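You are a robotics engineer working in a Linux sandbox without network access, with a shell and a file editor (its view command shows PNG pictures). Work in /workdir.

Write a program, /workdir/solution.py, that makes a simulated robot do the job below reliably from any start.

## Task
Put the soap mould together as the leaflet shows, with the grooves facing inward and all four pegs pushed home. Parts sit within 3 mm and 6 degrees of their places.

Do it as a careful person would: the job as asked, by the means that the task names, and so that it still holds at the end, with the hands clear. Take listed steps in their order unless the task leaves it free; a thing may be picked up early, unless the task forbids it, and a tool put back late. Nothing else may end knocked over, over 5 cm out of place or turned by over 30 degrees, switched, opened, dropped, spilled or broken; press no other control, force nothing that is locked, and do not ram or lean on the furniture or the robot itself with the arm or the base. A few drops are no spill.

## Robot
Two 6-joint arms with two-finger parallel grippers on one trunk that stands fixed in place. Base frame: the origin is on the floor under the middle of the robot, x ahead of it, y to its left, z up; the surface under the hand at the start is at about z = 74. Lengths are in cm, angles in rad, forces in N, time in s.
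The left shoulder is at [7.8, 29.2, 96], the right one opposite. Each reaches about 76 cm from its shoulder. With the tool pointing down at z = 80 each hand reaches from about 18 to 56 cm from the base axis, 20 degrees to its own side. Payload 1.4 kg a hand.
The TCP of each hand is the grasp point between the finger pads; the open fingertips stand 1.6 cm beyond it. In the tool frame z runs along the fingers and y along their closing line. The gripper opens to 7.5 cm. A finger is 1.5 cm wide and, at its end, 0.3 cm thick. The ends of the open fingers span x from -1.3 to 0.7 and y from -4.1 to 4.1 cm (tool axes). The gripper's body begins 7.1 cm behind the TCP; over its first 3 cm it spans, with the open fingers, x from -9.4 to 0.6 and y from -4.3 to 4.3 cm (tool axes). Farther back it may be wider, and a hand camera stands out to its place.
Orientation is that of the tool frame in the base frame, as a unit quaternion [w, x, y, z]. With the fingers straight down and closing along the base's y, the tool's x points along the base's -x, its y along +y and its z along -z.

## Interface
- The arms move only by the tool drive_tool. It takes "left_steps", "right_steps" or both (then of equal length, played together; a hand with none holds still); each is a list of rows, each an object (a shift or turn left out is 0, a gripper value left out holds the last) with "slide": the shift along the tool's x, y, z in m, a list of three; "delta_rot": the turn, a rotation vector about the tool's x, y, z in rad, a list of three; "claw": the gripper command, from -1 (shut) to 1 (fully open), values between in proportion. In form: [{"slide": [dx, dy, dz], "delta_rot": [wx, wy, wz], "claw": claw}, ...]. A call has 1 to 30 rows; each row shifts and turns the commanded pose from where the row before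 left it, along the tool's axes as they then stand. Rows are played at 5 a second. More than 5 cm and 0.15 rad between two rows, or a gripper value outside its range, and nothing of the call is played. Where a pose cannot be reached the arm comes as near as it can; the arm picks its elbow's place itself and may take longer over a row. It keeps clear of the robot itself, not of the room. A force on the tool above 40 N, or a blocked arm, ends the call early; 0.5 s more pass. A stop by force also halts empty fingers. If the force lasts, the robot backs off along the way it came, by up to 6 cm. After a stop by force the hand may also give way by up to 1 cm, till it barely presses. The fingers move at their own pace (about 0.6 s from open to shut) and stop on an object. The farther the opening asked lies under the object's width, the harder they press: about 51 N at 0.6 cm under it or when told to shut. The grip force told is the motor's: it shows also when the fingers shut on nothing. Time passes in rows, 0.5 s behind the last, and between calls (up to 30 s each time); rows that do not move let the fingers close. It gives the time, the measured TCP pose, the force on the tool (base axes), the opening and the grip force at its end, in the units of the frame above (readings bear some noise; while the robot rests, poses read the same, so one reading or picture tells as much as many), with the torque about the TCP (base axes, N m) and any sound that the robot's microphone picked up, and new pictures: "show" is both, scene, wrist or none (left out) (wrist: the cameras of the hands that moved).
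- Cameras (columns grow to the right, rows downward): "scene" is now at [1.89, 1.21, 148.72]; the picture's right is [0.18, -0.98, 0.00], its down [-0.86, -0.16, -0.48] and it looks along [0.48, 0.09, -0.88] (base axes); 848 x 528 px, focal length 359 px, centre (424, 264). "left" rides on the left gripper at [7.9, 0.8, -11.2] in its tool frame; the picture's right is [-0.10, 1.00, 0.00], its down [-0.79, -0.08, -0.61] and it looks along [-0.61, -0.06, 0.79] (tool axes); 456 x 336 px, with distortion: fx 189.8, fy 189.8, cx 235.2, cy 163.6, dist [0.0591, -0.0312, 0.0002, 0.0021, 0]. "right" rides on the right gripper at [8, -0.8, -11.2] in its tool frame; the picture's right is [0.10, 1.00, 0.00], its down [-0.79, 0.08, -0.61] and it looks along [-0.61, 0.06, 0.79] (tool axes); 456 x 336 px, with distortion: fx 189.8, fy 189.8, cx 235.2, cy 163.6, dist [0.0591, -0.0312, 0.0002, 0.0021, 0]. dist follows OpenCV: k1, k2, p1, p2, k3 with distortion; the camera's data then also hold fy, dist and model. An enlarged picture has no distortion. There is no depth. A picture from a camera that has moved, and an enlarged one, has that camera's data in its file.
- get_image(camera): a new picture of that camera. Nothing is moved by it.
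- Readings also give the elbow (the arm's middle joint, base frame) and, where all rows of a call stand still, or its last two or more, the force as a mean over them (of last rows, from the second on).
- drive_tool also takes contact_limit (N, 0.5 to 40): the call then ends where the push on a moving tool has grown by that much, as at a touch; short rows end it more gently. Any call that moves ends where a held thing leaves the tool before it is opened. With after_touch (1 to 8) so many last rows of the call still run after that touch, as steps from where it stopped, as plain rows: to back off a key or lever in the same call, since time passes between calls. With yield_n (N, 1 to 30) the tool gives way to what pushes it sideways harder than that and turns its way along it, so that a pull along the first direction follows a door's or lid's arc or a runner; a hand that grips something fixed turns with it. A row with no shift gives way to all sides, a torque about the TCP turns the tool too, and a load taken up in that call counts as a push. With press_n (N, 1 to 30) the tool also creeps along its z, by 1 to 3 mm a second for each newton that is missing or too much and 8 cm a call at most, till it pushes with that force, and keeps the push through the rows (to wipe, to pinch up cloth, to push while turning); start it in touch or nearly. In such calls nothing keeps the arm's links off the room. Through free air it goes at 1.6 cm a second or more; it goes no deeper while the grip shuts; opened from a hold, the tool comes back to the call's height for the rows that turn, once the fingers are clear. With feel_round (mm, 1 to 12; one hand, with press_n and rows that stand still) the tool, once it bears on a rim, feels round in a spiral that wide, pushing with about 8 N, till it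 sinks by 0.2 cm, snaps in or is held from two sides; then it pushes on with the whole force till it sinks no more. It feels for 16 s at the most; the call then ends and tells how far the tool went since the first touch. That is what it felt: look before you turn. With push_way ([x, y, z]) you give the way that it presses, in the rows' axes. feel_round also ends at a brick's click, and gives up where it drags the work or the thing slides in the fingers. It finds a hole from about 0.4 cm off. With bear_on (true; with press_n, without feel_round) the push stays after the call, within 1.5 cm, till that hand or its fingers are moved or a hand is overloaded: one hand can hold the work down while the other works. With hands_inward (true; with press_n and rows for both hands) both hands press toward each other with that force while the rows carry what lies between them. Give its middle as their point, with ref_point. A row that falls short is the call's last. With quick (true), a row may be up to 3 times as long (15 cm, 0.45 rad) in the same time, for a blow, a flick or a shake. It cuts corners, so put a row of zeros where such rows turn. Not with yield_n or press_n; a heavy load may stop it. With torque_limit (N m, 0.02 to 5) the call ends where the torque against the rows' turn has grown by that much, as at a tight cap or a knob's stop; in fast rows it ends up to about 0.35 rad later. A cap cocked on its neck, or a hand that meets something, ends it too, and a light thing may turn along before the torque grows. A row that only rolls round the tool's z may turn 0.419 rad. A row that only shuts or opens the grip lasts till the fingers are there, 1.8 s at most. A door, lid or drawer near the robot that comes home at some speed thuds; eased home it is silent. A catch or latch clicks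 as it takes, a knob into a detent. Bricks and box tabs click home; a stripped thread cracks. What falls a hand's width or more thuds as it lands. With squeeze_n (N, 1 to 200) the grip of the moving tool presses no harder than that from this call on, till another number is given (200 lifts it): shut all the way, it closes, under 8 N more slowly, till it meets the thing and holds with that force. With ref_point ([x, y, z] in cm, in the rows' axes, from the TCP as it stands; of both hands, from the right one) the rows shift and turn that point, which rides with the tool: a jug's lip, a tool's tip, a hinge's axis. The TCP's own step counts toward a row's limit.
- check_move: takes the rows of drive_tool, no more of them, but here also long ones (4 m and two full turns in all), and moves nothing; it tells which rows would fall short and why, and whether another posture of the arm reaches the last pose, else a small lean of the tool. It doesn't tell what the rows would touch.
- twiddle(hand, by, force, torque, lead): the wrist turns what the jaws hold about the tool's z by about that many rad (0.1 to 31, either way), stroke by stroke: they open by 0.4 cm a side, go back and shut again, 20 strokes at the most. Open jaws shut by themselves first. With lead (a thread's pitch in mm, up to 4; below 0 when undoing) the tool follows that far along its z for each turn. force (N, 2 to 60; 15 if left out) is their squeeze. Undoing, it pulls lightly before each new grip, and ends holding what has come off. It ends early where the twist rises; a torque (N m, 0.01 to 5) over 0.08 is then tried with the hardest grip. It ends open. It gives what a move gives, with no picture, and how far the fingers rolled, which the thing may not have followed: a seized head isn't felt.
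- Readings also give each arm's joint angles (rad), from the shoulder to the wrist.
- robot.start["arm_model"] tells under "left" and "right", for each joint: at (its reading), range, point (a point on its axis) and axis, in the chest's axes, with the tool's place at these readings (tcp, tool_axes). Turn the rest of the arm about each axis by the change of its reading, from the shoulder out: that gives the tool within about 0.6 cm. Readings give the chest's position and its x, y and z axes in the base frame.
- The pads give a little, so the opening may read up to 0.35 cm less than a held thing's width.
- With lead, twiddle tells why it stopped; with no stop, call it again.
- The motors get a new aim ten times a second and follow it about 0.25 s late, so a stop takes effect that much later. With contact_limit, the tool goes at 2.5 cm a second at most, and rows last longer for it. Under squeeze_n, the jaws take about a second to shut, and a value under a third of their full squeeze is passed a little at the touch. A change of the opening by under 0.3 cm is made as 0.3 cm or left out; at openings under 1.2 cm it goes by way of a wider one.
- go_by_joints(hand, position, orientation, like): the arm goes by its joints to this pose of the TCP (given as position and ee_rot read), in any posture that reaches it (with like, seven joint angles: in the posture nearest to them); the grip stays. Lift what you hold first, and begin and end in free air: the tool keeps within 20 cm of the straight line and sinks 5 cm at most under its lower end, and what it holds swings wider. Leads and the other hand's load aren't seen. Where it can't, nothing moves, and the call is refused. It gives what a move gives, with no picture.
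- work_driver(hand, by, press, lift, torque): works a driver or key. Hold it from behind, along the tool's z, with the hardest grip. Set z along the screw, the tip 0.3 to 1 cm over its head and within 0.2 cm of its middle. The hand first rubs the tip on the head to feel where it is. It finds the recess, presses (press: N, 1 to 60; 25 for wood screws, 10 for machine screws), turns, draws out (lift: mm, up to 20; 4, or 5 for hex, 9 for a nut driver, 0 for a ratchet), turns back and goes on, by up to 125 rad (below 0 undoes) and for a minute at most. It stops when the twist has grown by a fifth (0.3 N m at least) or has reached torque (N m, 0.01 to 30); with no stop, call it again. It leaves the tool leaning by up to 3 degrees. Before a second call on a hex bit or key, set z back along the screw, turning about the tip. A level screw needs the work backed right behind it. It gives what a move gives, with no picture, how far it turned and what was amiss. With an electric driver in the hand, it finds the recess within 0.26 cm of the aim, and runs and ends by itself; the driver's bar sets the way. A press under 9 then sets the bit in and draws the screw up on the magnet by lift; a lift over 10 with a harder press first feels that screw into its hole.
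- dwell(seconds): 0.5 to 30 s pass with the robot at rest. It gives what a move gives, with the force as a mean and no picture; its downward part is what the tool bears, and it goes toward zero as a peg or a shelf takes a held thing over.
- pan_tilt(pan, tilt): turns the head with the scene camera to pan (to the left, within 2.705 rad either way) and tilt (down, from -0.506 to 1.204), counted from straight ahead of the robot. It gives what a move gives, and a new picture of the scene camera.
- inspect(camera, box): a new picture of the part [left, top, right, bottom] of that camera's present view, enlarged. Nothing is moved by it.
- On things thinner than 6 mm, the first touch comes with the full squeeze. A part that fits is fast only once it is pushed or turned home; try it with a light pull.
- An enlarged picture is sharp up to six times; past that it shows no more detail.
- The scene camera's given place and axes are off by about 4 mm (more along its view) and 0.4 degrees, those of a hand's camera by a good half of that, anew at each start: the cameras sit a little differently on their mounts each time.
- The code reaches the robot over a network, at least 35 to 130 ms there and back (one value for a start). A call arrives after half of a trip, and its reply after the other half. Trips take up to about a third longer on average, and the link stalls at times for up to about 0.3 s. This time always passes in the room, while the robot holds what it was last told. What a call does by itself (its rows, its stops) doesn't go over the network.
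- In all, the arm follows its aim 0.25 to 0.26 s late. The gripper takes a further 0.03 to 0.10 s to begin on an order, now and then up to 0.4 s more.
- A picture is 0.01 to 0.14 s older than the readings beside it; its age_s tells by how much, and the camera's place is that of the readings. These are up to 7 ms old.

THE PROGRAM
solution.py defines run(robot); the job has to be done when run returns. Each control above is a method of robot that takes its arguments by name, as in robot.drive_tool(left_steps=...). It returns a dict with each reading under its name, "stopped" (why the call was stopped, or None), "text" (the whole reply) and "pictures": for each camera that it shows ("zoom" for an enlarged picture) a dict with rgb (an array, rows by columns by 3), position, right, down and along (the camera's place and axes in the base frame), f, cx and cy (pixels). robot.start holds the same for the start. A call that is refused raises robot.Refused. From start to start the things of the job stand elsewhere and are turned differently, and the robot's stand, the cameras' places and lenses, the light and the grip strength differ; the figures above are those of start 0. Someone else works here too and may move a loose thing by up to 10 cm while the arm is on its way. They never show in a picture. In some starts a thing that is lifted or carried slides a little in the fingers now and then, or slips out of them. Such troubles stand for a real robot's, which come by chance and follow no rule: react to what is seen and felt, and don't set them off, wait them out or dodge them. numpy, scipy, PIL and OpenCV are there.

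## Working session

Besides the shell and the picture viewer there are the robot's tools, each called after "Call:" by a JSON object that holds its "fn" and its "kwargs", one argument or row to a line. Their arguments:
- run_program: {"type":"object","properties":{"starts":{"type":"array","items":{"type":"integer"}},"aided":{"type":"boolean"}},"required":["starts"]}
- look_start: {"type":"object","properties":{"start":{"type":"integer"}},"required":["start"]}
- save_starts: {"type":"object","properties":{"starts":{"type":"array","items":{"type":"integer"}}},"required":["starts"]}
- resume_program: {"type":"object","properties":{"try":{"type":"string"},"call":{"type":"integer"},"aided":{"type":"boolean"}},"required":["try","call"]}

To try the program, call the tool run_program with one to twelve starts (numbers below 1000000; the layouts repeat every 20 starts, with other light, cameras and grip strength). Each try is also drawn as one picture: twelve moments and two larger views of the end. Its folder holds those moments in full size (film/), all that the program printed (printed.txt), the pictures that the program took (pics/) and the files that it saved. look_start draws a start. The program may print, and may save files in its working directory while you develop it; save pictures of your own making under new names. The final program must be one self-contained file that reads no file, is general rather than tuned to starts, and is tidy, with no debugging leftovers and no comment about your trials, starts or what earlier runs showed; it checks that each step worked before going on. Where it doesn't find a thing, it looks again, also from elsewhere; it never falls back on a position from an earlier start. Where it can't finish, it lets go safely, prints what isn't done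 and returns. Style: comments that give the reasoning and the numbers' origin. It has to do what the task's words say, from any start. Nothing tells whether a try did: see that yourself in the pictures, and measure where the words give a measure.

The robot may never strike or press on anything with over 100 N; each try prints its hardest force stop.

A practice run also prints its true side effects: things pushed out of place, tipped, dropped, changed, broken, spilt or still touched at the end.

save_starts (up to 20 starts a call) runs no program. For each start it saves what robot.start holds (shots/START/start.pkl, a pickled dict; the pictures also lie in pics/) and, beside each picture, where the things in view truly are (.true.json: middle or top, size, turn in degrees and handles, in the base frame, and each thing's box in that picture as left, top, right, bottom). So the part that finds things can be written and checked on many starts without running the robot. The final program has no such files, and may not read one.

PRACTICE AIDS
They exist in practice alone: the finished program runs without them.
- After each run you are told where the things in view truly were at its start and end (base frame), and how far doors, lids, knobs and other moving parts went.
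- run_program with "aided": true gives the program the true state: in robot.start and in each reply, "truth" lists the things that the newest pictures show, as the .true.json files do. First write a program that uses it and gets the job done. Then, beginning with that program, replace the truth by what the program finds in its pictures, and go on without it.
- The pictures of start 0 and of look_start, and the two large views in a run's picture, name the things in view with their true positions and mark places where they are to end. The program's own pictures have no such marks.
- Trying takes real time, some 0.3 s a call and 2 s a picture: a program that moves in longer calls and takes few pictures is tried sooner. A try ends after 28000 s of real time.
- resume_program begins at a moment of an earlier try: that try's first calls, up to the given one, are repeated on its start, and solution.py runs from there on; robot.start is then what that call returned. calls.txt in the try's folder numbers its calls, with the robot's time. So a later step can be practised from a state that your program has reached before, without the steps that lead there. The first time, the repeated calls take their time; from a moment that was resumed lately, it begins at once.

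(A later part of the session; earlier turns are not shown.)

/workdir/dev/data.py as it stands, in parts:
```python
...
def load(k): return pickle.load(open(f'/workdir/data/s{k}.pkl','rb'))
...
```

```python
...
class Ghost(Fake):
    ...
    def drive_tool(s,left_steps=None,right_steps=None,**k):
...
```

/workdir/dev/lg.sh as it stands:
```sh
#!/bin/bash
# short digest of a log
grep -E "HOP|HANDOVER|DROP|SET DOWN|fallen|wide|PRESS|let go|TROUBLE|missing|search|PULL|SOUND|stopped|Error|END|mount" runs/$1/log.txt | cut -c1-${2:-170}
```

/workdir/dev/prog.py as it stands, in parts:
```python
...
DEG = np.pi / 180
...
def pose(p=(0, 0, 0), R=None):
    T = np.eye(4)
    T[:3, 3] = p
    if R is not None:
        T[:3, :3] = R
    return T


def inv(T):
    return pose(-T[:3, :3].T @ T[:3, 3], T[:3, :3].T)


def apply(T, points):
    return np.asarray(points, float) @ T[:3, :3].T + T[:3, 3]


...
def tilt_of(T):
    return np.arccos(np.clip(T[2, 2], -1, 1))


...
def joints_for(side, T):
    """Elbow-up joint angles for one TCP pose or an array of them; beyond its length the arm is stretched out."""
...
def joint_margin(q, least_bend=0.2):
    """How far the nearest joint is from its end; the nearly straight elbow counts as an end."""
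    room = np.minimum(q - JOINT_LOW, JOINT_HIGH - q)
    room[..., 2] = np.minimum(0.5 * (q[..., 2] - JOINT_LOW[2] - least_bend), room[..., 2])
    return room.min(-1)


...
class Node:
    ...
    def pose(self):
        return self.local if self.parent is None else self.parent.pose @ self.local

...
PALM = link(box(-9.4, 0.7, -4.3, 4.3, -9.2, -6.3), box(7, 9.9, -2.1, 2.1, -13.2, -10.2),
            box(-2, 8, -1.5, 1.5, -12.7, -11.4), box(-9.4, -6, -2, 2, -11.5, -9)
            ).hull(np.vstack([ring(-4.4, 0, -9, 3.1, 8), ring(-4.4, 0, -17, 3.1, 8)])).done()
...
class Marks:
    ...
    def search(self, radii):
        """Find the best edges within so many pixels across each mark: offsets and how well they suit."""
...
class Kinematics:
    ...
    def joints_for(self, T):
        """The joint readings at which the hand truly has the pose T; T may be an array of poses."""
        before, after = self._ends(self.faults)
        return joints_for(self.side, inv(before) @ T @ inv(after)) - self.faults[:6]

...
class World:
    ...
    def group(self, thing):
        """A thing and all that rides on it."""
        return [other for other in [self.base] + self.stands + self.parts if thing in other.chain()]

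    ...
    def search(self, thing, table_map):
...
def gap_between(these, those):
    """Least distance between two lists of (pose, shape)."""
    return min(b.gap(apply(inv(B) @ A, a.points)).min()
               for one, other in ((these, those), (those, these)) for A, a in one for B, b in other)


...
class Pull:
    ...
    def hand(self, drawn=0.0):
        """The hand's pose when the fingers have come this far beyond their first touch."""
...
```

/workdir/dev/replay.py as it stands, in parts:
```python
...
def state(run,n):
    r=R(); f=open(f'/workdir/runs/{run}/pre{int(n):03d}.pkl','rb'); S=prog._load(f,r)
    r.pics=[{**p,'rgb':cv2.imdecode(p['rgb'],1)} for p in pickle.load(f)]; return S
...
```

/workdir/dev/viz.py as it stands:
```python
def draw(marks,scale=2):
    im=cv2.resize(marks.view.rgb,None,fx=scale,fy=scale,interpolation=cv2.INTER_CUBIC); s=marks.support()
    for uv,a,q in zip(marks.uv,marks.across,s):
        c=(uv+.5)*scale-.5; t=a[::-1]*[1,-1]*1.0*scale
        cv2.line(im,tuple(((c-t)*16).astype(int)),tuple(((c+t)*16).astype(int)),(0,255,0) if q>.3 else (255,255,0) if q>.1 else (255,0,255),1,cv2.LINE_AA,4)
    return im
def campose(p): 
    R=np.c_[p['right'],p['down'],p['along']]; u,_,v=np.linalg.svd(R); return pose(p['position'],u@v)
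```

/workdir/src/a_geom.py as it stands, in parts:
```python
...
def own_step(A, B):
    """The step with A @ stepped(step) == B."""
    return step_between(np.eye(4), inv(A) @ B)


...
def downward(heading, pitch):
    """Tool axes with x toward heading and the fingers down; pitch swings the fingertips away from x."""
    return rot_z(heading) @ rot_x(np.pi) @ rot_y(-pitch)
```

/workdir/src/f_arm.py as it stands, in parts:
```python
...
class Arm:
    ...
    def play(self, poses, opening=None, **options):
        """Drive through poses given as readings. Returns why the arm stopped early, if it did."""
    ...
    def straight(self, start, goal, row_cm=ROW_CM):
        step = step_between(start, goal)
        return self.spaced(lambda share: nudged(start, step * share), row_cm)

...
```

```bash
cd /workdir; dev/lg.sh 021_start43 150 | grep -vE "search|mount|let go" ; echo; dev/lg.sh 021_start42 150 | grep -vE "search|mount|let go" | head -40
```

```text
  96 PULL base left 15.00 6.50
 145 PULL batten 1 left 6 25.00 roll 0 6.00 5.12
 182 HOP end board 1 left at 0, heading 0, pitch 10 -> a free place at (39, 15) 8.00 2
 224 HOP end board 1 left at 0, heading 180, pitch 10 -> end board at (-13, 0) 4.00 1
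 244    move l 16 gap 0.00 by [-1.18 -11.13 8.91] lag [ 1.09 11.11 -1.44 |-1.7  1.8 64.2] F [-2, 1, 0] stopped in row 5 (left hand): the held thing le
 244 TROUBLE the end board 1 is no longer in the left hand 
 260 fallen 60/0.55/75.4 68/0.53/75.4 68/0.53/75.4 60/0.55/75.4 60/0.55/75.4
 260 HOP end board 1 left at 0, heading 180, pitch 5 -> end board at (-13, 0) 4.04 1
 280    move l 17 gap 0.00 by [-1.15 -10.95 8.87] lag [ 1.31 10.60 -0.05 |-2.2  1.4 66.5] F [1, 0, 0] stopped in row 6 (left hand): the held thing lef
 280 TROUBLE the end board 1 is no longer in the left hand 
 296 fallen 61/0.55/75.4 68/0.53/75.4 68/0.53/75.4 60/0.55/75.4 60/0.55/75.4
 297 HOP end board 1 left at 0, heading 180, pitch 15 -> end board at (-13, 0) 4.04 1
 347 HOP end board 2 left at 2, heading 0, pitch 30 -> end board at (13, 0) 5.07 1
 432 HOP side board 2 left at -2, heading 0, pitch -5 -> side board at (0, 8) 4.62 1
 483 HOP side board 1 left at 0, heading 0, pitch 10 -> side board at (0, -8) 4.00 1
 550 HOP peg 4 left at 0, heading 0, pitch 50 -> peg at (13, 9) 6.95 1
 622 HOP peg 1 right at 0, heading 0, pitch 20 -> peg at (-13, 9) 8.35 2
 682 HOP peg 1 left at 0, heading 0, pitch 10 -> peg at (13, -9) 4.00 1
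 745 HOP peg 2 right at 0, heading 0, pitch 25 -> peg at (-13, -9) 4.36 1
 886 TROUBLE the peg 2 does not go into its seat 
 908 HOP peg 2 right at 0, heading 0, pitch 25 -> peg at (-13, 9) 9.23 2
1023 TROUBLE the peg 2 does not go into its seat 
1034 TROUBLE something holds the right hand back 
1035 TROUBLE something holds the right hand back 
1035 SET DOWN peg 2 peg block at -6
1055 END 625

 102 PULL batten 2 right 6 25.00 roll 1 6.00 7.57
 130 HOP end board 1 right at 0, heading 180, pitch 10 -> a free place at (33, 3) 8.00 2
 173 HOP end board 1 left at 0, heading 0, pitch 10 -> end board at (13, 0) 4.00 1
 196    move l 18 gap 0.00 by [8.90 13.09 8.78] lag [-6.88 -10.72  0.10 |-2.2  2.2 -62.1] F [-2, 1, -2] stopped in row 9 (left hand): the held thing l
 196 TROUBLE the end board 1 is no longer in the left hand 
 213 fallen 82/0.55/75.7 82/0.55/75.7 65/0.55/75.7 65/0.55/75.7 37/0.42/82.0
 214 HOP end board 1 left at 0, heading 0, pitch 5 -> end board at (13, 0) 4.04 1
 271 HOP end board 2 right at 5, heading 255, pitch 30 -> a free place at (42, -39) 14.64 2
 320 HOP end board 2 right at 0, heading 180, pitch 10 -> end board at (-13, 0) 4.00 1
 401 HOP side board 1 left at 2, heading 0, pitch 40 -> side board at (0, -8) 8.59 1
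 414 TROUBLE a pose is out of the left arm's reach 
 429 HOP side board 1 left at 2, heading 0, pitch 40 -> side board at (0, -8) 9.12 1
 429 TROUBLE a pose is out of the left arm's reach 
 441 SET DOWN side board 1 a free place at (30, 45)
 477 HOP side board 1 left at 0, heading 0, pitch 10 -> a free place at (33, 48) 14.17 2
 512 HOP side board 1 left at 4, heading 0, pitch 45 -> side board at (0, -8) 10.43 1
 523 TROUBLE a pose is out of the left arm's reach 
 540 HOP side board 1 left at 4, heading 0, pitch 45 -> side board at (0, -8) 9.80 1
 540 TROUBLE a pose is out of the left arm's reach 
 556 SET DOWN side board 1 a free place at (30, 48)
 621 HOP side board 1 left at 4, heading 0, pitch 40 -> a free place at (27, -30) 14.35 2
 664 HOP side board 1 right at 0, heading 180, pitch 25 -> side board at (0, -8) 5.33 1
 729 HOP side board 2 left at -2, heading 0, pitch 0 -> side board at (0, 8) 5.07 1
 804 HOP peg 1 right at 0, heading 0, pitch 45 -> peg at (13, -9) 6.45 1
 875 HOP peg 2 right at 0, heading 0, pitch 30 -> peg at (13, 9) 4.81 1
 963 HOP peg 3 right at 0, heading 0, pitch 15 -> peg at (-13, -9) 4.05 1
1028 HOP peg 4 right at 0, heading 0, pitch 20 -> peg at (-13, 9) 4.16 1
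1104 HOP long divider 1 left at 0, heading 0, pitch 15 -> long divider at (0, -3) 4.04 1
1163 HOP long divider 2 left at 0, heading 0, pitch 15 -> long divider at (0, 3) 4.04 1
1240 HOP short divider 1 right at 0, heading 0, pitch 40 -> short divider at (7, 0) 5.82 1
1317 HOP short divider 2 right at 0, heading 0, pitch 20 -> short divider at (2, 0) 4.34 1
1409 HOP short divider 3 right at 0, heading 0, pitch 10 -> short divider at (-7, 0) 4.00 1
1517 HOP short divider 4 right at 0, heading 0, pitch 10 -> short divider at (-2, 0) 4.00 1
1605 HOP batten 2 right at 2, heading 0, pitch 40 -> batten at (0, -5) 6.05 1
1665 HOP batten 1 left at 2, heading 0, pitch 40 -> batten at (0, 5) 6.63 1
1745 END 1188
```

```bash
cd /workdir; awk '$1>=224 && $1<=300' runs/021_start43/log.txt | grep -v STATE | cut -c1-200 | head -48; grep -h "held thing" runs/021_start4*/log.txt | cut -c1-260
```

```text
 224 HOP end board 1 left at 0, heading 180, pitch 10 -> end board at (-13, 0) 4.00 1
 230    move l 33 open 3.2 gap 3.17 by [-0.80 -0.81 2.62] lag [-0.01 -0.13 -0.04 |-0.2 -0.0 -0.3] F [0, -1, 0] 
 231    look 21 l un 67 sup 0.62 0.60 low 0.47 hand [-0.16  0.04  0.02 | 0.6 -0.1 -0.1] end board 1 [-0.00  0.00  0.00 |-0.0 -0.0  0.0] 0.47
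 232    move l 2 gap 3.17 by [-0.00 0.01 -2.61] lag [ 0.01 -0.18  0.14 |-0.3 -0.5 -0.1] F [-1, 1, 0] 
 234    look 22 l un 3 sup 0.61 0.60 low 0.46 hand [-0.12  0.03 -0.01 |-0.1  0.0 -0.2] end board 1 [-0.01  0.00  0.00 |-0.0 -0.0 -0.0] 0.46
 235    move l 4 gap 3.17 by [0.12 0.36 -3.31] lag [-0.04 -0.16  0.04 | 0.2 -0.2  0.3] F [-1, 1, 1] 
 236    look 23 l un 3 sup 0.56 0.61 low 0.42 hand [ 0.12  0.01 -0.09 | 0.0 -0.0  0.1] end board 1 [ 0.00 -0.01 -0.00 |-0.0  0.0 -0.1] 0.42
 237    move l 1 gap 3.17 by [0.13 0.27 -0.11] lag [-0.11 -0.19  0.05 | 0.2 -0.2  0.2] F [0, 0, 0] 
 239    look 24 l un 0 sup 0.56 0.61 low 0.42 hand [ 0.01 -0.01  0.02 |-0.0  0.0  0.0] end board 1 [ 0.00  0.00 -0.00 |-0.0 -0.0  0.0] 0.42
 240    move l 2 open 0.0 gap 1.75 by [0.11 0.19 -0.05] lag [-0.08 -0.16  0.01 | 0.2 -0.1  0.2] F [-1, 0, 0] 
 242    move l 2 gap 1.75 by [0.06 0.11 0.81] lag [-0.03 -0.16 -0.21 | 0.2  0.1  0.1] F [0, 0, -3] 
 244    move l 16 gap 0.00 by [-1.18 -11.13 8.91] lag [ 1.09 11.11 -1.44 |-1.7  1.8 64.2] F [-2, 1, 0] stopped in row 5 (left hand): the held thing left the tool; the commanded pose is now the measure
 244 TROUBLE the end board 1 is no longer in the left hand 
 245    move l 2 open 2.0 gap 2.01 by [0.00 0.00 0.00] lag [ 0.02  0.01 -0.02 | 0.0  0.0  0.0] F [-1, 0, 0] 
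 248    move l 22 gap 2.01 by [-27.06 41.68 9.19] lag [-0.15 -0.05 -0.13 | 0.1  0.0  0.1] F [0, -2, 0] 
 260 fallen 60/0.55/75.4 68/0.53/75.4 68/0.53/75.4 60/0.55/75.4 60/0.55/75.4
 260 search end board 1 0.53 True [40.06 15.12 74.07] 64.45 0.58
 260 HOP end board 1 left at 0, heading 180, pitch 5 -> end board at (-13, 0) 4.04 1
 268    move l 23 open 3.2 gap 3.20 by [28.23 -41.54 -11.35] lag [-0.09 -0.04  0.01 |-0.3  0.3  0.1] F [-2, 0, 1] 
 270    look 25 l un 122 sup 0.64 0.59 low 0.47 hand [-0.04 -0.10  0.09 |-0.1 -0.0 -0.2] end board 1 [-0.63  0.60  1.57 |-0.3  0.2 -0.0] 0.47
 271    move l 2 gap 3.20 by [-0.89 -0.27 -2.68] lag [-0.11  0.05  0.12 |-0.2  0.1  0.2] F [0, 0, 0] 
 272    look 26 l un 3 sup 0.61 0.60 low 0.46 hand [-0.10  0.07 -0.02 | 0.1 -0.0 -0.1] end board 1 [-0.06  0.04  0.10 | 0.0  0.2 -0.1] 0.46
 273    move l 4 gap 3.20 by [0.18 -0.04 -3.21] lag [ 0.04  0.02  0.08 |-0.0 -0.1  0.1] F [0, -1, 0] 
 275    look 27 l un 3 sup 0.59 0.62 low 0.43 hand [ 0.11  0.03 -0.06 | 0.1 -0.0  0.2] end board 1 [-0.02  0.02  0.05 | 0.1  0.0 -0.1] 0.43
 277    move l 2 open 0.0 gap 1.75 by [-0.04 -0.02 -0.08] lag [ 0.04  0.01  0.08 |-0.0 -0.1  0.1] F [0, 0, 0] 
 278    move l 2 gap 1.75 by [-0.00 0.00 0.79] lag [ 0.01  0.01 -0.24 | 0.0  0.2  0.0] F [0, 0, -1] 
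 280    move l 17 gap 0.00 by [-1.15 -10.95 8.87] lag [ 1.31 10.60 -0.05 |-2.2  1.4 66.5] F [1, 0, 0] stopped in row 6 (left hand): the held thing left the tool; the commanded pose is now the measured
 280 TROUBLE the end board 1 is no longer in the left hand 
 281    move l 2 open 2.0 gap 2.01 by [0.00 0.00 0.00] lag [ 0.02  0.03  0.00 | 0.1 -0.1 -0.0] F [1, 1, 0] 
 285    move l 22 gap 2.01 by [-27.40 42.19 7.79] lag [ 0.01  0.11  0.10 | 0.4  0.1 -0.1] F [0, 2, 1] 
 296 fallen 61/0.55/75.4 68/0.53/75.4 68/0.53/75.4 60/0.55/75.4 60/0.55/75.4
 296 search end board 1 0.53 True [39.18 14.73 75.88] 64.53 0.65
 297 HOP end board 1 left at 0, heading 180, pitch 15 -> end board at (-13, 0) 4.04 1
 251    move l 22 gap 0.00 by [-21.06 -13.61 10.79] lag [21.02 13.53 -4.12 |-1.1 -2.1 -86.0] F [-1, 0, -1] stopped in row 4 (left hand): the held thing left the tool; the commanded pose is now the measured one
 196    move l 18 gap 0.00 by [8.90 13.09 8.78] lag [-6.88 -10.72  0.10 |-2.2  2.2 -62.1] F [-2, 1, -2] stopped in row 9 (left hand): the held thing left the tool; the commanded pose is now the measured one
 244    move l 16 gap 0.00 by [-1.18 -11.13 8.91] lag [ 1.09 11.11 -1.44 |-1.7  1.8 64.2] F [-2, 1, 0] stopped in row 5 (left hand): the held thing left the tool; the commanded pose is now the measured one
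 280    move l 17 gap 0.00 by [-1.15 -10.95 8.87] lag [ 1.31 10.60 -0.05 |-2.2  1.4 66.5] F [1, 0, 0] stopped in row 6 (left hand): the held thing left the tool; the commanded pose is now the measured one
 375    move l 27 gap 0.00 by [1.98 -50.68 11.17] lag [-1.57 49.51 -0.13 | 1.7 -0.6 28.2] F [0, 0, 1] stopped in row 8 (left hand): the held thing left the tool; the commanded pose is now the measured one
 192    move l 17 gap 0.00 by [-4.77 17.40 10.03] lag [ 4.74 -17.38 -2.92 | 3.3 -3.4 -60.2] F [-1, 1, -1] stopped in row 4 (left hand): the held thing left the tool; the commanded pose is now the measured one
```

```bash
cd /workdir; awk '$1>=745' runs/021_start43/log.txt | grep -v STATE | cut -c1-170 | head -64
```

```text
 745    look 99 l un 3 sup 0.37 0.49 low 0.28 hand [-0.10  0.02  0.13 | 0.1 -0.0  0.2] base [ 0.01  0.00 -0.00 | 0.0 -0.0 -0.0] 0.34
 745 let go peg 1 [-0.03 -0.00  0.01 | 0.0 -0.1  0.0]
 745 HOP peg 2 right at 0, heading 0, pitch 25 -> peg at (-13, -9) 4.36 1
 750    move l 30 gap 3.66 by [-37.71 26.41 12.23] lag [ 0.12  0.14  0.08 | 0.3 -0.0 -0.1] F [0, 1, 1] 
 754    move r 27 open 3.6 gap 3.56 by [45.41 37.71 -11.29] lag [ 0.11 -0.01 -0.23 | 0.2  0.2  0.2] F [-1, -1, 0] 
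 755    look 100 r un 210 sup 0.65 0.57 low 0.45 hand [-0.00 -0.11  0.07 |-0.0  0.0  0.0] peg block [-0.00 -0.01  0.00 |-0.0 -0.0  0.0] 0.67
 756    move r 1 gap 3.56 by [-0.16 0.10 -2.21] lag [ 0.02 -0.03 -0.17 | 0.1  0.2  0.1] F [2, 2, 0] 
 757    look 101 r un 2 sup 0.63 0.58 low 0.45 hand [-0.02 -0.08  0.00 | 0.0 -0.0  0.0] peg block [-0.00  0.00  0.00 |-0.0 -0.0 -0.0] 0.68
 758    move r 4 gap 3.56 by [0.78 0.14 -2.85] lag [-0.03  0.07 -0.21 | 0.1  0.5 -0.0] F [-2, 0, 1] 
 760    look 102 r un 3 sup 0.59 0.56 low 0.44 hand [ 0.02 -0.02  0.00 |-0.0  0.0  0.0] peg block [ 0.00  0.00  0.00 |-0.0 -0.0  0.0] 0.66
 761    move r 2 open 0.0 gap 1.49 by [0.03 -0.07 0.21] lag [ 0.05 -0.00 -0.33 | 0.1  0.2  0.1] F [-1, -1, 0] 
 763    move r 5 gap 1.49 by [-0.02 0.00 3.06] lag [-0.01 -0.00 -0.29 |-0.1 -0.1 -0.1] F [0, 0, -1] 
 768    move r 13 gap 1.49 by [-10.53 21.39 8.01] lag [ 0.00  0.02 -0.32 |-0.0  0.2 -0.0] F [-2, -2, -1] 
 770    look 103 r un 36 sup 0.57 0.51 0.52 low 0.43 hand [ 0.13  0.19  0.06 |-0.1 -0.2 -0.1] grasp [-0.08 -0.02 -0.13 | 0.2  1.0 -0.0] 0.47
 772    move r 3 gap 1.49 by [0.16 -0.20 -4.94] lag [ 0.08 -0.05 -0.07 | 0.2  0.0 -0.1] F [1, 0, 1] 
 774    look 104 r un 5 sup 0.54 0.50 0.50 low 0.30 hand [-0.00  0.06 -0.08 | 0.0 -0.0 -0.0] grasp [ 0.01 -0.02  0.06 | 0.1  0.1 -0.0] 0.45
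 776    move r 2 gap 1.49 by [-0.76 0.07 -0.35] lag [ 0.12 -0.10 -0.20 |-0.1  0.1  0.1] F [2, 1, 0] 
 778    look 105 r un 1 sup 0.54 0.45 0.49 low 0.28 hand [-0.01 -0.28  0.07 | 0.1  0.0  0.2] grasp [ 0.00  0.03  0.02 |-0.2 -0.0  0.0] 0.39
 781    move r 3 gap 1.49 by [-0.30 0.35 -0.51] lag [ 0.22 -0.19  0.29 |-0.3 -0.7 -0.1] F [0, -2, 7] 
 783    look 106 r un 1 sup 0.54 0.47 0.48 low 0.29 hand [-0.10 -0.03 -0.11 | 0.2 -0.2  0.0] grasp [-0.03 -0.03 -0.04 | 0.1  1.0 -0.0] 0.42
 783 stage 2.93 try 0 short 3.49 [-0.35 -0.28 -0.46 | 0.7  0.2 -0.2] [0.20 -1.50 7.00]
 786    move r 2 gap 1.49 by [-0.28 0.24 0.37] lag [ 0.25 -0.19 -0.18 |-0.8 -0.2 -0.1] F [2, 1, 2] 
 789    move r 4 gap 1.49 by [-0.32 0.25 -0.63] lag [ 0.59 -0.08  0.42 |-0.0 -1.5 -0.3] F [1, 1, 7] 
 792    look 107 r un 1 sup 0.53 0.47 0.49 low 0.35 hand [-0.03 -0.05 -0.00 | 0.1 -0.0 -0.0] grasp [-0.01  0.03  0.00 |-0.1  5.3  0.0] 0.41
 792 stage 2.93 try 1 short 3.55 [-0.70 -0.23 -0.26 | 0.5  3.8  0.0] [1.00 0.60 7.30]
 794    move r 2 gap 1.49 by [-0.61 0.09 0.42] lag [ 0.14 -0.17 -0.22 |-0.6  0.0 -0.2] F [3, 3, -1] 
 797    move r 4 gap 1.49 by [-0.14 0.19 -0.59] lag [ 0.09 -0.09 -0.04 |-0.1 -0.2 -0.1] F [1, 0, 0] 
 800    look 108 r un 3 sup 0.51 0.46 0.48 low 0.28 hand [ 0.15  0.09  0.03 |-0.2  0.2 -0.0] grasp [-0.02 -0.03 -0.01 | 0.1  0.0 -0.0] 0.37
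 800 stage 2.93 try 2 short 2.96 [ 0.02  0.07 -0.04 |-0.2 -0.1  0.1] [0.80 0.00 -0.20]
 803    move r 3 gap 1.49 by [-0.06 0.07 -0.73] lag [ 0.06 -0.09  0.02 |-0.2  0.0 -0.0] F [1, 0, 0] 
 806    look 109 r un 1 sup 0.51 0.45 0.48 low 0.29 hand [-0.05 -0.00  0.01 |-0.0 -0.0 -0.0] grasp [ 0.01  0.01  0.00 |-0.1  0.3  0.0] 0.31
 806 stage 2.07 try 0 short 2.26 [-0.09  0.06 -0.16 |-0.3  0.2  0.1] [1.20 0.40 0.50]
 810    move r 4 gap 1.49 by [-0.10 0.07 -0.89] lag [ 0.07 -0.02  0.01 |-0.3  0.0 -0.0] F [0, 0, 1] 
 810 stage 1.21 try 0 short 1.38 [-0.08  0.11 -0.14 |-0.2 -0.0  0.0] [0.50 -0.30 0.90]
 813    move r 4 gap 1.49 by [-0.07 0.02 -0.87] lag [ 0.10 -0.07  0.02 |-0.4 -0.0 -0.0] F [1, -1, 0] 
 813 stage 0.36 try 0 short 0.53 [-0.09  0.06 -0.15 |-0.1 -0.0 -0.0] [1.00 -1.00 0.20]
 815    move r 3 gap 1.49 by [-0.10 0.07 -0.71] lag [ 0.15 -0.03  0.46 |-0.4 -0.1 -0.0] F [-5, -3, 9] 
 818    look 110 r un 2 sup 0.47 0.40 0.43 low 0.19 hand [-0.11 -0.02 -0.07 | 0.1 -0.2  0.1] grasp [-0.00 -0.01  0.00 | 0.0 -0.1 -0.0] 0.19
 818 stage -0.33 try 0 short 0.40 [-0.44  0.04 -0.58 | 0.1 -0.4  0.1] [-4.60 -3.10 9.30]
 820    move r 2 gap 1.49 by [-0.17 0.05 0.49] lag [ 0.11 -0.08 -0.22 |-0.4 -0.3 -0.3] F [2, 0, 0] 
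 824    move r 5 gap 1.49 by [-0.11 0.08 -1.03] lag [ 0.15 -0.06  0.70 |-0.3 -0.5 -0.4] F [-5, -5, 14] 
 826    look 111 r un 1 sup 0.48 0.41 0.43 low 0.18 hand [-0.06  0.03 -0.06 |-0.0 -0.0 -0.0] grasp [ 0.01 -0.01  0.02 | 0.0 -0.1 -0.0] 0.18
 826 stage -0.33 try 1 short 0.41 [-0.44  0.05 -0.58 | 0.3 -0.6  0.1] [-4.90 -4.70 13.80]
 830    move r 3 gap 1.49 by [-0.06 0.04 0.49] lag [ 0.12 -0.05 -0.07 |-0.5 -0.4 -0.4] F [1, 1, 0] 
 833    move r 6 gap 1.49 by [-0.12 0.05 -1.36] lag [ 0.06 -0.05  0.86 |-0.3 -0.7 -0.2] F [-4, -5, 16] 
 836    look 112 r un 1 sup 0.47 0.40 0.44 low 0.21 hand [-0.03 -0.03 -0.03 | 0.0 -0.1  0.0] grasp [-0.01  0.01 -0.02 |-0.0  0.4  0.0] 0.21
 836 stage -0.33 try 2 short 0.40 [-0.43  0.03 -0.58 | 0.3 -0.4  0.0] [-4.40 -4.70 16.50]
 840    move r 4 gap 1.49 by [-0.28 0.17 0.49] lag [ 0.22 -0.08 -0.11 |-0.6 -0.5 -0.3] F [1, -1, 0] 
 843    move r 6 gap 1.49 by [-0.23 0.08 -1.50] lag [ 0.26 -0.12  1.13 |-0.5 -0.7 -0.4] F [-4, -5, 18] 
 846    look 113 r un 1 sup 0.47 0.37 0.42 low 0.21 hand [-0.05 -0.05  0.01 | 0.1 -0.1  0.1] grasp [ 0.03  0.02  0.02 |-0.0  0.4  0.0] 0.21
 846 stage -0.33 try 3 short 0.40 [-0.43  0.01 -0.58 | 0.5 -0.3  0.1] [-3.80 -4.80 18.40]
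 850    move r 4 gap 1.49 by [-0.14 -0.11 0.49] lag [ 0.22  0.01 -0.09 |-0.4 -0.5 -0.3] F [1, 1, 0] 
 855    move r 6 gap 1.49 by [-0.22 -0.01 -1.52] lag [ 0.23  0.02  1.10 |-0.2 -0.9 -0.2] F [-4, -4, 18] 
 857    look 114 r un 1 sup 0.47 0.35 0.41 low 0.17 hand [ 0.06  0.10 -0.02 |-0.0  0.0 -0.1] grasp [-0.01  0.00 -0.03 |-0.0  0.4  0.0] 0.17
 857 stage -0.33 try 4 short 0.40 [-0.40 -0.01 -0.59 | 0.2 -0.5 -0.1] [-3.90 -3.60 18.50]
 862    move r 4 gap 1.49 by [-0.02 0.30 0.49] lag [ 0.11 -0.23 -0.08 |-0.7 -0.1 -0.2] F [-1, -1, 1] 
 866    move r 6 gap 1.49 by [-0.11 0.23 -1.53] lag [ 0.05 -0.20  1.09 |-0.6 -0.3 -0.3] F [-6, -6, 19] 
 868    look 115 r un 1 sup 0.48 0.39 0.45 low 0.18 hand [-0.02 -0.08 -0.05 |-0.0 -0.0  0.0] grasp [ 0.01  0.01  0.01 |-0.1  0.5  0.0] 0.18
 868 stage -0.33 try 5 short 0.40 [-0.45 -0.00 -0.58 | 0.3  0.3  0.1] [-6.50 -6.40 18.60]
 872    move r 4 gap 1.49 by [-0.42 0.05 0.49] lag [ 0.29 -0.06 -0.03 |-0.3 -0.4 -0.1] F [2, 0, 0] 
 876    move r 6 gap 1.49 by [-0.29 0.06 -1.58] lag [ 0.34 -0.07  1.13 |-0.3 -0.8 -0.2] F [-6, -7, 19] 
 879    look 116 r un 1 sup 0.47 0.37 0.41 low 0.20 hand [-0.03 -0.01  0.03 | 0.1 -0.0  0.0] grasp [ 0.01 -0.01  0.01 | 0.0 -0.1 -0.0] 0.20
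 879 stage -0.33 try 6 short 0.40 [-0.44  0.05 -0.56 | 0.4 -0.9 -0.1] [-6.40 -6.90 18.90]
 886    move r 7 gap 1.49 by [-0.15 0.04 4.04] lag [ 0.21  0.01 -0.28 |-0.4 -0.4  0.0] F [0, 0, -1] 
```

```bash
cd /workdir; awk '$1>=886' runs/021_start43/log.txt | grep -v STATE | grep -E "stage|TROUBLE|examined|HOP|wide|SET" | cut -c1-150 | head -30;  awk '$1>=1020' runs/021_start43/log.txt | cut -c1-170; cat dev/one.py | head -20; python dev/one.py 021_start43:113
```

```text
 886 TROUBLE the peg 2 does not go into its seat 
 907 examined end board 1 0.54 357 0.00 [ 0.00  0.03  0.00 |-0.1  0.0 -0.1]
 907 examined end board 2 0.42 514 0.10 [-0.01 -0.03  0.07 |-0.1 -0.2  0.0]
 908 examined side board 1 0.44 913 0.10 [ 0.06 -0.10 -0.00 |-0.8 -0.1 -0.1]
 908 examined side board 2 0.40 532 0.01 [-0.03  0.02 -0.00 | 0.4  0.0 -0.0]
 908 examined peg 1 0.34 32 0.06 [-0.02 -0.01  0.05 | 0.1 -0.3 -0.0]
 908 examined peg 4 0.31 47 0.16 [-0.01  0.01  0.16 |-0.2 -0.0  0.0]
 908 HOP peg 2 right at 0, heading 0, pitch 25 -> peg at (-13, 9) 9.23 2
 937 stage 2.93 try 0 short 3.62 [-0.37  0.27 -0.56 |-0.6  2.7  0.1] [-1.90 -0.60 7.30]
 945 stage 2.93 try 1 short 2.96 [ 0.01  0.05 -0.05 | 0.2  0.1  0.0] [0.60 -0.20 0.40]
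 951 stage 2.07 try 0 short 2.25 [-0.05  0.03 -0.19 | 0.2  0.3  0.1] [-0.20 -0.60 0.50]
 955 stage 1.21 try 0 short 1.32 [ 0.01 -0.00 -0.14 | 0.0  0.0  0.2] [-0.10 -0.20 0.40]
 961 stage 0.36 try 0 short 1.06 [-0.41 -0.00 -0.58 |-0.0  0.2  0.1] [0.20 -0.70 0.40]
 969 stage 0.36 try 1 short 1.14 [-0.44 -0.01 -0.66 |-0.0  0.0  0.2] [0.20 -0.60 1.10]
 978 stage 0.36 try 2 short 1.29 [-0.48 -0.01 -0.81 | 0.1  0.4  0.3] [-0.50 0.00 -0.40]
 987 stage 0.36 try 3 short 1.32 [-0.52 -0.06 -0.79 |-0.4 -0.7 -0.1] [-0.20 -0.10 0.30]
 998 stage 0.36 try 4 short 1.38 [-0.57  0.02 -0.86 | 0.1  0.4 -0.2] [0.30 -0.10 0.00]
1008 stage 0.36 try 5 short 1.40 [-0.49 -0.09 -0.90 | 0.1 -1.2  0.3] [1.00 1.10 0.20]
1020 stage 0.36 try 6 short 1.38 [-0.62 -0.02 -0.81 |-0.3  0.7 -0.0] [-0.20 0.10 0.50]
1023 TROUBLE the peg 2 does not go into its seat 
1034 TROUBLE something holds the right hand back 
1035 TROUBLE something holds the right hand back 
1035 SET DOWN peg 2 peg block at -6
1020    look 129 r un 4 sup 0.40 0.43 0.59 low 0.23 hand [ 0.09  0.01 -0.08 |-0.1  0.0 -0.2] grasp [ 0.01  0.01  0.01 |-0.1  1.0  0.0] 0.23
1020 stage 0.36 try 6 short 1.38 [-0.62 -0.02 -0.81 |-0.3  0.7 -0.0] [-0.20 0.10 0.50]
1023    move r 6 gap 1.49 by [-0.05 0.08 3.05] lag [-0.09  0.07  1.27 |-0.1  0.4  0.3] F [0, 0, -1] 
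1023 TROUBLE the peg 2 does not go into its seat 
1023 STATE 619 open ['peg at (-13, -9)'] 2
1034    move r 32 gap 1.49 by [-16.24 -60.99 10.23] lag [ 0.07 -0.04  1.42 |-0.2  0.1  0.1] F [0, 0, -1] 
1034 TROUBLE something holds the right hand back 
1034 STATE 621 open ['peg at (-13, -9)'] 2
1035    move r 2 gap 1.49 by [-0.07 0.04 -1.42] lag [-0.06 -0.04  1.57 |-0.2  0.1  0.1] F [1, 0, 1] 
1035 TROUBLE something holds the right hand back 
1035 SET DOWN peg 2 peg block at -6
1043    move r 27 gap 1.49 by [46.57 34.53 -8.03] lag [-0.15 -0.04  1.33 | 0.1  0.3 -0.0] F [-2, -1, -1] 
1048    move r 14 gap 1.49 by [-13.75 9.55 -1.30] lag [-0.19  0.02  1.39 |-0.2  0.1 -0.0] F [1, 1, 0] 
1055    move r 25 gap 1.49 by [-32.42 -44.02 5.04] lag [ 0.01  0.05  1.47 |-0.1  0.0  0.1] F [1, -2, 1] 
1055 END 625
import cv2,numpy as np,sys
def f(a):
    r,n=a.split(':'); im=cv2.imread(f'/workdir/runs/{r}/look{int(n):03d}.jpg'); return np.hstack([im[:336,:456],cv2.resize(im[:528,460:1308],(540,336),interpolation=cv2.INTER_AREA)])
cv2.imwrite('/workdir/tmp/a.png',np.vstack([f(a) for a in sys.argv[1:]]))
```

View /workdir/tmp/a.png

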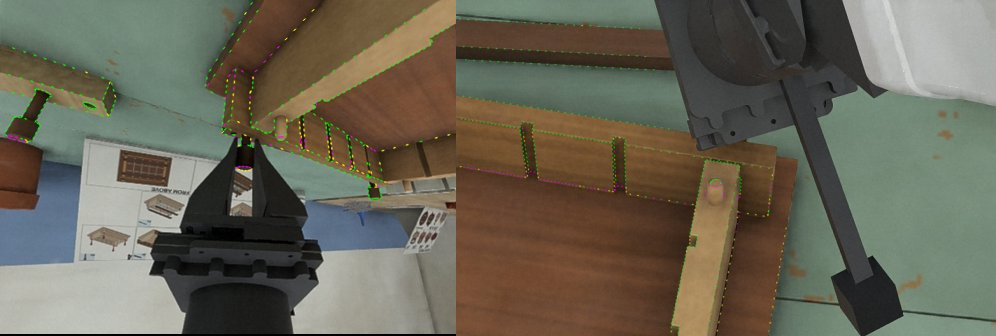

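```bash
cd /workdir; awk '$1>=945 && $1<=1000' runs/021_start43/log.txt | grep -E "move|stage" | cut -c1-170; sed -n 575,600p runs/021_start43/calls.txt | cut -c1-200; python dev/one.py 021_start43:124
```

```text
 945 stage 2.93 try 1 short 2.96 [ 0.01  0.05 -0.05 | 0.2  0.1  0.0] [0.60 -0.20 0.40]
 949    move r 3 gap 1.49 by [-0.03 -0.01 -0.74] lag [-0.07  0.04  0.02 |-0.4  0.1 -0.1] F [0, -1, 0] 
 951 stage 2.07 try 0 short 2.25 [-0.05  0.03 -0.19 | 0.2  0.3  0.1] [-0.20 -0.60 0.50]
 955    move r 4 gap 1.49 by [0.01 0.01 -0.89] lag [-0.03 -0.04 -0.04 |-0.3  0.2 -0.1] F [0, 0, 0] 
 955 stage 1.21 try 0 short 1.32 [ 0.01 -0.00 -0.14 | 0.0  0.0  0.2] [-0.10 -0.20 0.40]
 958    move r 4 gap 1.49 by [0.03 0.04 -0.82] lag [-0.03 -0.03  0.62 |-0.3  0.2 -0.1] F [0, -1, 0] 
 961 stage 0.36 try 0 short 1.06 [-0.41 -0.00 -0.58 |-0.0  0.2  0.1] [0.20 -0.70 0.40]
 963    move r 2 gap 1.49 by [-0.03 0.05 0.48] lag [ 0.00 -0.03  0.46 |-0.3  0.1 -0.1] F [0, -1, 0] 
 966    move r 5 gap 1.49 by [-0.00 0.03 -1.68] lag [ 0.01 -0.08  0.82 |-0.2 -0.1 -0.3] F [0, -1, 1] 
 969 stage 0.36 try 1 short 1.14 [-0.44 -0.01 -0.66 |-0.0  0.0  0.2] [0.20 -0.60 1.10]
 973    move r 3 gap 1.49 by [-0.11 0.05 0.48] lag [ 0.05 -0.01  0.64 |-0.1 -0.1 -0.1] F [0, 0, -2] 
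 976    move r 6 gap 1.49 by [-0.05 0.01 -2.13] lag [ 0.04 -0.04  1.15 |-0.3 -0.0 -0.2] F [0, 0, 0] 
 978 stage 0.36 try 2 short 1.29 [-0.48 -0.01 -0.81 | 0.1  0.4  0.3] [-0.50 0.00 -0.40]
 981    move r 4 gap 1.49 by [0.18 -0.06 0.48] lag [-0.02  0.02  0.84 |-0.0  0.1  0.1] F [0, 1, 0] 
 985    move r 7 gap 1.49 by [0.02 -0.02 -2.66] lag [-0.08 -0.05  1.37 |-0.1  0.1  0.2] F [0, 0, 0] 
 987 stage 0.36 try 3 short 1.32 [-0.52 -0.06 -0.79 |-0.4 -0.7 -0.1] [-0.20 -0.10 0.30]
 991    move r 5 gap 1.49 by [0.00 0.31 0.49] lag [-0.07 -0.13  1.30 |-0.6 -0.1  0.1] F [1, 2, 0] 
 996    move r 7 gap 1.49 by [0.07 0.13 -3.14] lag [ 0.01 -0.22  1.44 |-0.6 -0.1  0.1] F [0, 0, 0] 
 998 stage 0.36 try 4 short 1.38 [-0.57  0.02 -0.86 | 0.1  0.4 -0.2] [0.30 -0.10 0.00]
575 539.2 s drive_tool
576 540.6 s drive_tool
577 540.7 s inspect
578 540.8 s inspect
579 540.9 s inspect
580 542.4 s drive_tool
581 542.5 s inspect
582 542.6 s inspect
583 542.6 s inspect
584 544.4 s drive_tool
585 545.8 s drive_tool
586 545.8 s inspect
587 545.9 s inspect
588 546.0 s inspect
589 547.3 s drive_tool
590 548.9 s drive_tool
591 549.0 s inspect
592 549.1 s inspect
593 549.1 s inspect
594 550.7 s drive_tool
595 552.5 s drive_tool
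596 552.5 s inspect
597 552.6 s inspect
598 552.7 s inspect
599 554.5 s drive_tool
600 556.5 s drive_tool
```

```bash
cd /workdir; python - <<'E'
import cv2,numpy as np
ims=[cv2.imread(f'runs/021_start43/look{n:03d}.jpg')[338:674,:456] for n in (105,108,109,113)]
ims=[cv2.resize(i[20:316,90:390],None,fx=1.6,fy=1.6,interpolation=cv2.INTER_CUBIC) for i in ims]
cv2.imwrite('tmp/a.png',np.vstack([np.hstack(ims[:2]),np.hstack(ims[2:])]))
E
```

```text
(no output)
```

View /workdir/tmp/a.png

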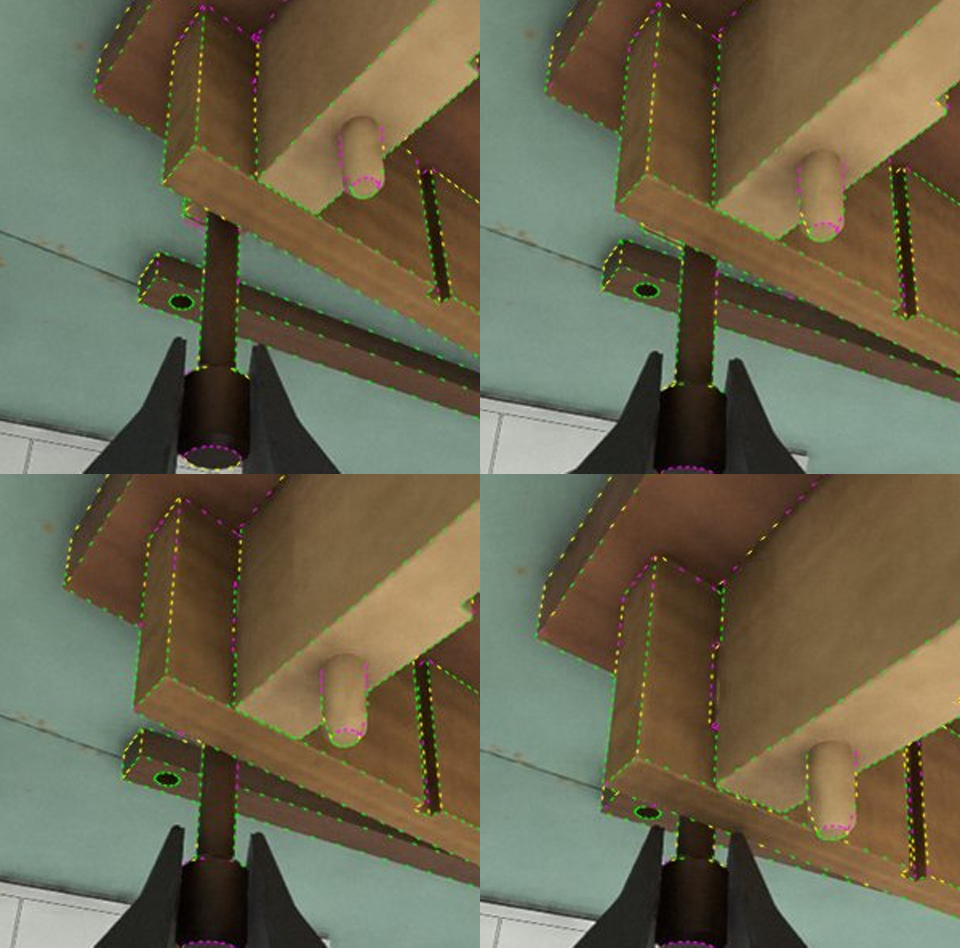

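```bash
cd /workdir; cat > tmp/t.py <<'E'
import sys; sys.path.insert(0,'/workdir/dev')
from replay import *
for run,ns in (('021_start43',(105,110,111,114)),):
  for n in ns:
    h,arm,middle,doubts,a,k=state(run,n); w=h.world; B=inv(w.base.pose)
    gaps={t.name:round(float(gap_between([(f.pose,f.shape) for f in arm.fingers+[arm.hand]],[(t.pose,t.shape)])),2) for t in w.group(w.base)[1:]}
    low=[apply(B@f.pose,f.shape.vertices) for f in arm.fingers]
    print(n,gaps,[l[l[:,2].argmin()] for l in low],'peg',(B@arm.load.pose)[:3,3],tilt_of(arm.load.pose)/DEG,'hand tilt',180-tilt_of(arm.hand.pose)/DEG, 'TCP in peg',arm.grip.pose[:3,3])
E
python tmp/t.py; grep -h "stage -0.33" -B0 runs/021_start4[0-9]/log.txt | awk '{print $7}' | sort -n | uniq -c | awk '{printf "%s:%s ",$2,$1}'
```

```text
105 {'end board 1': 2.64, 'end board 2': 14.08, 'side board 1': 2.6, 'side board 2': 7.89, 'peg 1': 16.27, 'peg 4': 18.91} [array([-14.11,  -9.46,  10.25]), array([-12.58,  -8.57,  10.26])] peg [-12.99  -9.44   5.39] 0.03200309376560517 hand tilt 25.50746960719877 TCP in peg [ 0.63 -0.04  6.6 ]
110 {'end board 1': 0.69, 'end board 2': 14.07, 'side board 1': 0.06, 'side board 2': 4.0, 'peg 1': 14.97, 'peg 4': 19.67} [array([-13.82,  -9.5 ,   6.84]), array([-12.29,  -8.61,   6.85])] peg [-12.77  -9.36   2.08] 0.14583654382678665 hand tilt 32.1658678763072 TCP in peg [ 0.68 -0.04  6.48]
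111 {'end board 1': 0.69, 'end board 2': 14.0, 'side board 1': 0.12, 'side board 2': 3.9, 'peg 1': 14.99, 'peg 4': 19.58} [array([-13.84,  -9.43,   6.9 ]), array([-12.31,  -8.55,   6.9 ])] peg [-12.79  -9.34   2.14] 0.5398716623795896 hand tilt 32.45143081071495 TCP in peg [ 0.68 -0.05  6.48]
114 {'end board 1': 0.77, 'end board 2': 14.02, 'side board 1': 0.17, 'side board 2': 4.06, 'peg 1': 15.11, 'peg 4': 19.67} [array([-13.65,  -9.44,   6.96]), array([-12.11,  -8.56,   6.96])] peg [-12.83  -9.48   2.17] 0.9204118147813738 hand tilt 33.59880264366538 TCP in peg [ 0.67 -0.04  6.5 ]
-0.11:1 -0.07:1 -0.06:2 -0.04:1 -0.02:2 -0.01:4 :130 -0.00:3 0.00:3 0.01:11 0.02:16 0.03:4 0.04:13 0.05:4 0.06:4 0.07:7 0.08:7 0.09:8 0.10:5 0.11:3 0.12:1 0.13:4 0.14:2 0.15:1 0.16:2 0.17:3 0.18:1 0.19:5 0.23:1 0.25:1 0.26:1 0.27:1 0.28:1 0.29:1 0.40:6 0.41:1 
```

```bash
cd /workdir; cat > tmp/t.py <<'E'
import sys; sys.path.insert(0,'/workdir/dev')
from replay import *
for run,ns in (('021_start43',(121,122,123,124,128)),):
  for n in ns:
    h,arm,middle,doubts,a,k=state(run,n); w=h.world
    print(n,arm.reading[:3,3],arm.joints,joint_margin(arm.joints),'aim',joints_for(arm.side,arm.aim),'palm min x',apply(arm.reading,PALM.vertices).min(0),[ (apply(l.pose,l.shape.vertices).min(0)) for l in arm.links[1:]])
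E
python tmp/t.py; grep -n "STATE" runs/021_start43/log.txt | tail -5; ls runs/021_start43/film | head -20
```

```text
121 [28.15  5.14 85.33] [1.16 0.46 1.82 0.57 0.62 1.15] 0.6921694859567353 aim [1.16 0.46 1.83 0.56 0.63 1.15] palm min x [12.05  0.3  87.03] [array([  3.9 , -25.35, 104.14]), array([14.53, -2.96, 96.94])]
122 [28.05  5.17 84.61] [1.17 0.47 1.84 0.54 0.62 1.15] 0.7004180550984688 aim [1.16 0.47 1.85 0.53 0.62 1.15] palm min x [11.94  0.31 86.27] [array([  3.94, -25.14, 103.46]), array([14.4 , -2.97, 96.2 ])]
123 [28.03  5.15 83.48] [1.17 0.49 1.87 0.49 0.63 1.15] 0.7139307991461658 aim [1.17 0.5  1.88 0.46 0.63 1.15] palm min x [11.91  0.25 85.07] [array([  4.05, -24.85, 102.38]), array([14.29, -3.11, 95.02])]
124 [28.01  5.12 83.56] [1.17 0.49 1.87 0.49 0.63 1.16] 0.7153285221795028 aim [1.17 0.5  1.89 0.46 0.63 1.15] palm min x [11.86  0.2  85.06] [array([  4.  , -24.88, 102.42]), array([14.18, -3.12, 95.06])]
128 [27.92  4.97 83.8 ] [1.18 0.47 1.88 0.49 0.64 1.16] 0.7213031771874291 aim [1.17 0.5  1.91 0.43 0.64 1.16] palm min x [11.73  0.02 85.15] [array([  3.85, -25.12, 102.57]), array([13.94, -3.33, 95.21])]
383: 745 STATE 466 open ['peg at (-13, -9)'] 2
447: 886 STATE 545 open ['peg at (-13, -9)'] 2
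455: 908 STATE 557 open ['peg at (-13, -9)'] 2
504:1023 STATE 619 open ['peg at (-13, -9)'] 2
507:1034 STATE 621 open ['peg at (-13, -9)'] 2
00_0s.png
01_44s.png
02_69s.png
03_101s.png
04_132s.png
05_168s.png
06_206s.png
07_255s.png
08_322s.png
09_399s.png
10_493s.png
11_596s.png
```

```bash
cd /workdir; cat > tmp/probe.py <<'E'
def run(robot):
    arm=Arm(robot,'right')
    def rows(poses):
        out=[];a=arm.aim
        for T in poses:
            s=own_step(a,T); out.append({'slide':(s[:3]/100).tolist(),'delta_rot':s[3:].tolist()}); a=T
        return out
    first=True
    for z,pitch in ((80,25),(84,25),(92,25),(104,25),(80,0),(92,0)):
        for y in (12,4,-4,-10,-16,-22,-30):
            R=downward(np.pi,pitch*DEG)
            xs=np.arange(36,12.5,-1.0)
            poses=[pose([40,-30,92],R),pose([38,y,z],R)]+[pose([x,y,z],R) for x in xs]
            r=robot.check_move(right_steps=rows(poses)); t=r['text']
            import re
            m=re.search(r'rows? (\d+)',t); k=int(m.group(1))-1 if m else len(poses)-1
            T=poses[min(k,len(poses)-1)]
            if first: print(t[:700]); first=False
            print(z,pitch,y,'x',T[0,3],'palm',apply(T,PALM.vertices).min(0).round(1),'margin %.2f'%joint_margin(joints_for('right',T)),t[:110].replace('\n',' '),file=open('probe.txt','a'))
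    R=downward(np.pi,25*DEG)
    arm.play(arm.straight(arm.aim,pose([36,-10,95],R))+arm.straight(pose([36,-10,95],R),pose([34,0,95],R)))
    for x in (30,28,26,24):
        T=pose([x,0,95],R); s=own_step(arm.aim,T); arm.aim=T
        r=robot.drive_tool(right_steps=[{'slide':(s[:3]/100).tolist(),'delta_rot':s[3:].tolist()}]); print(x,r['right_position'],r['stopped'],[k for k in r if not k.startswith(('left','right_'))], [l for l in r['text'].splitlines() if ':' not in l or 'hand' in l])
E
(cat src/a_geom.py src/b_shape.py src/c_parts.py src/f_arm.py tmp/probe.py) > solution.py
```

```text
(no output)
```

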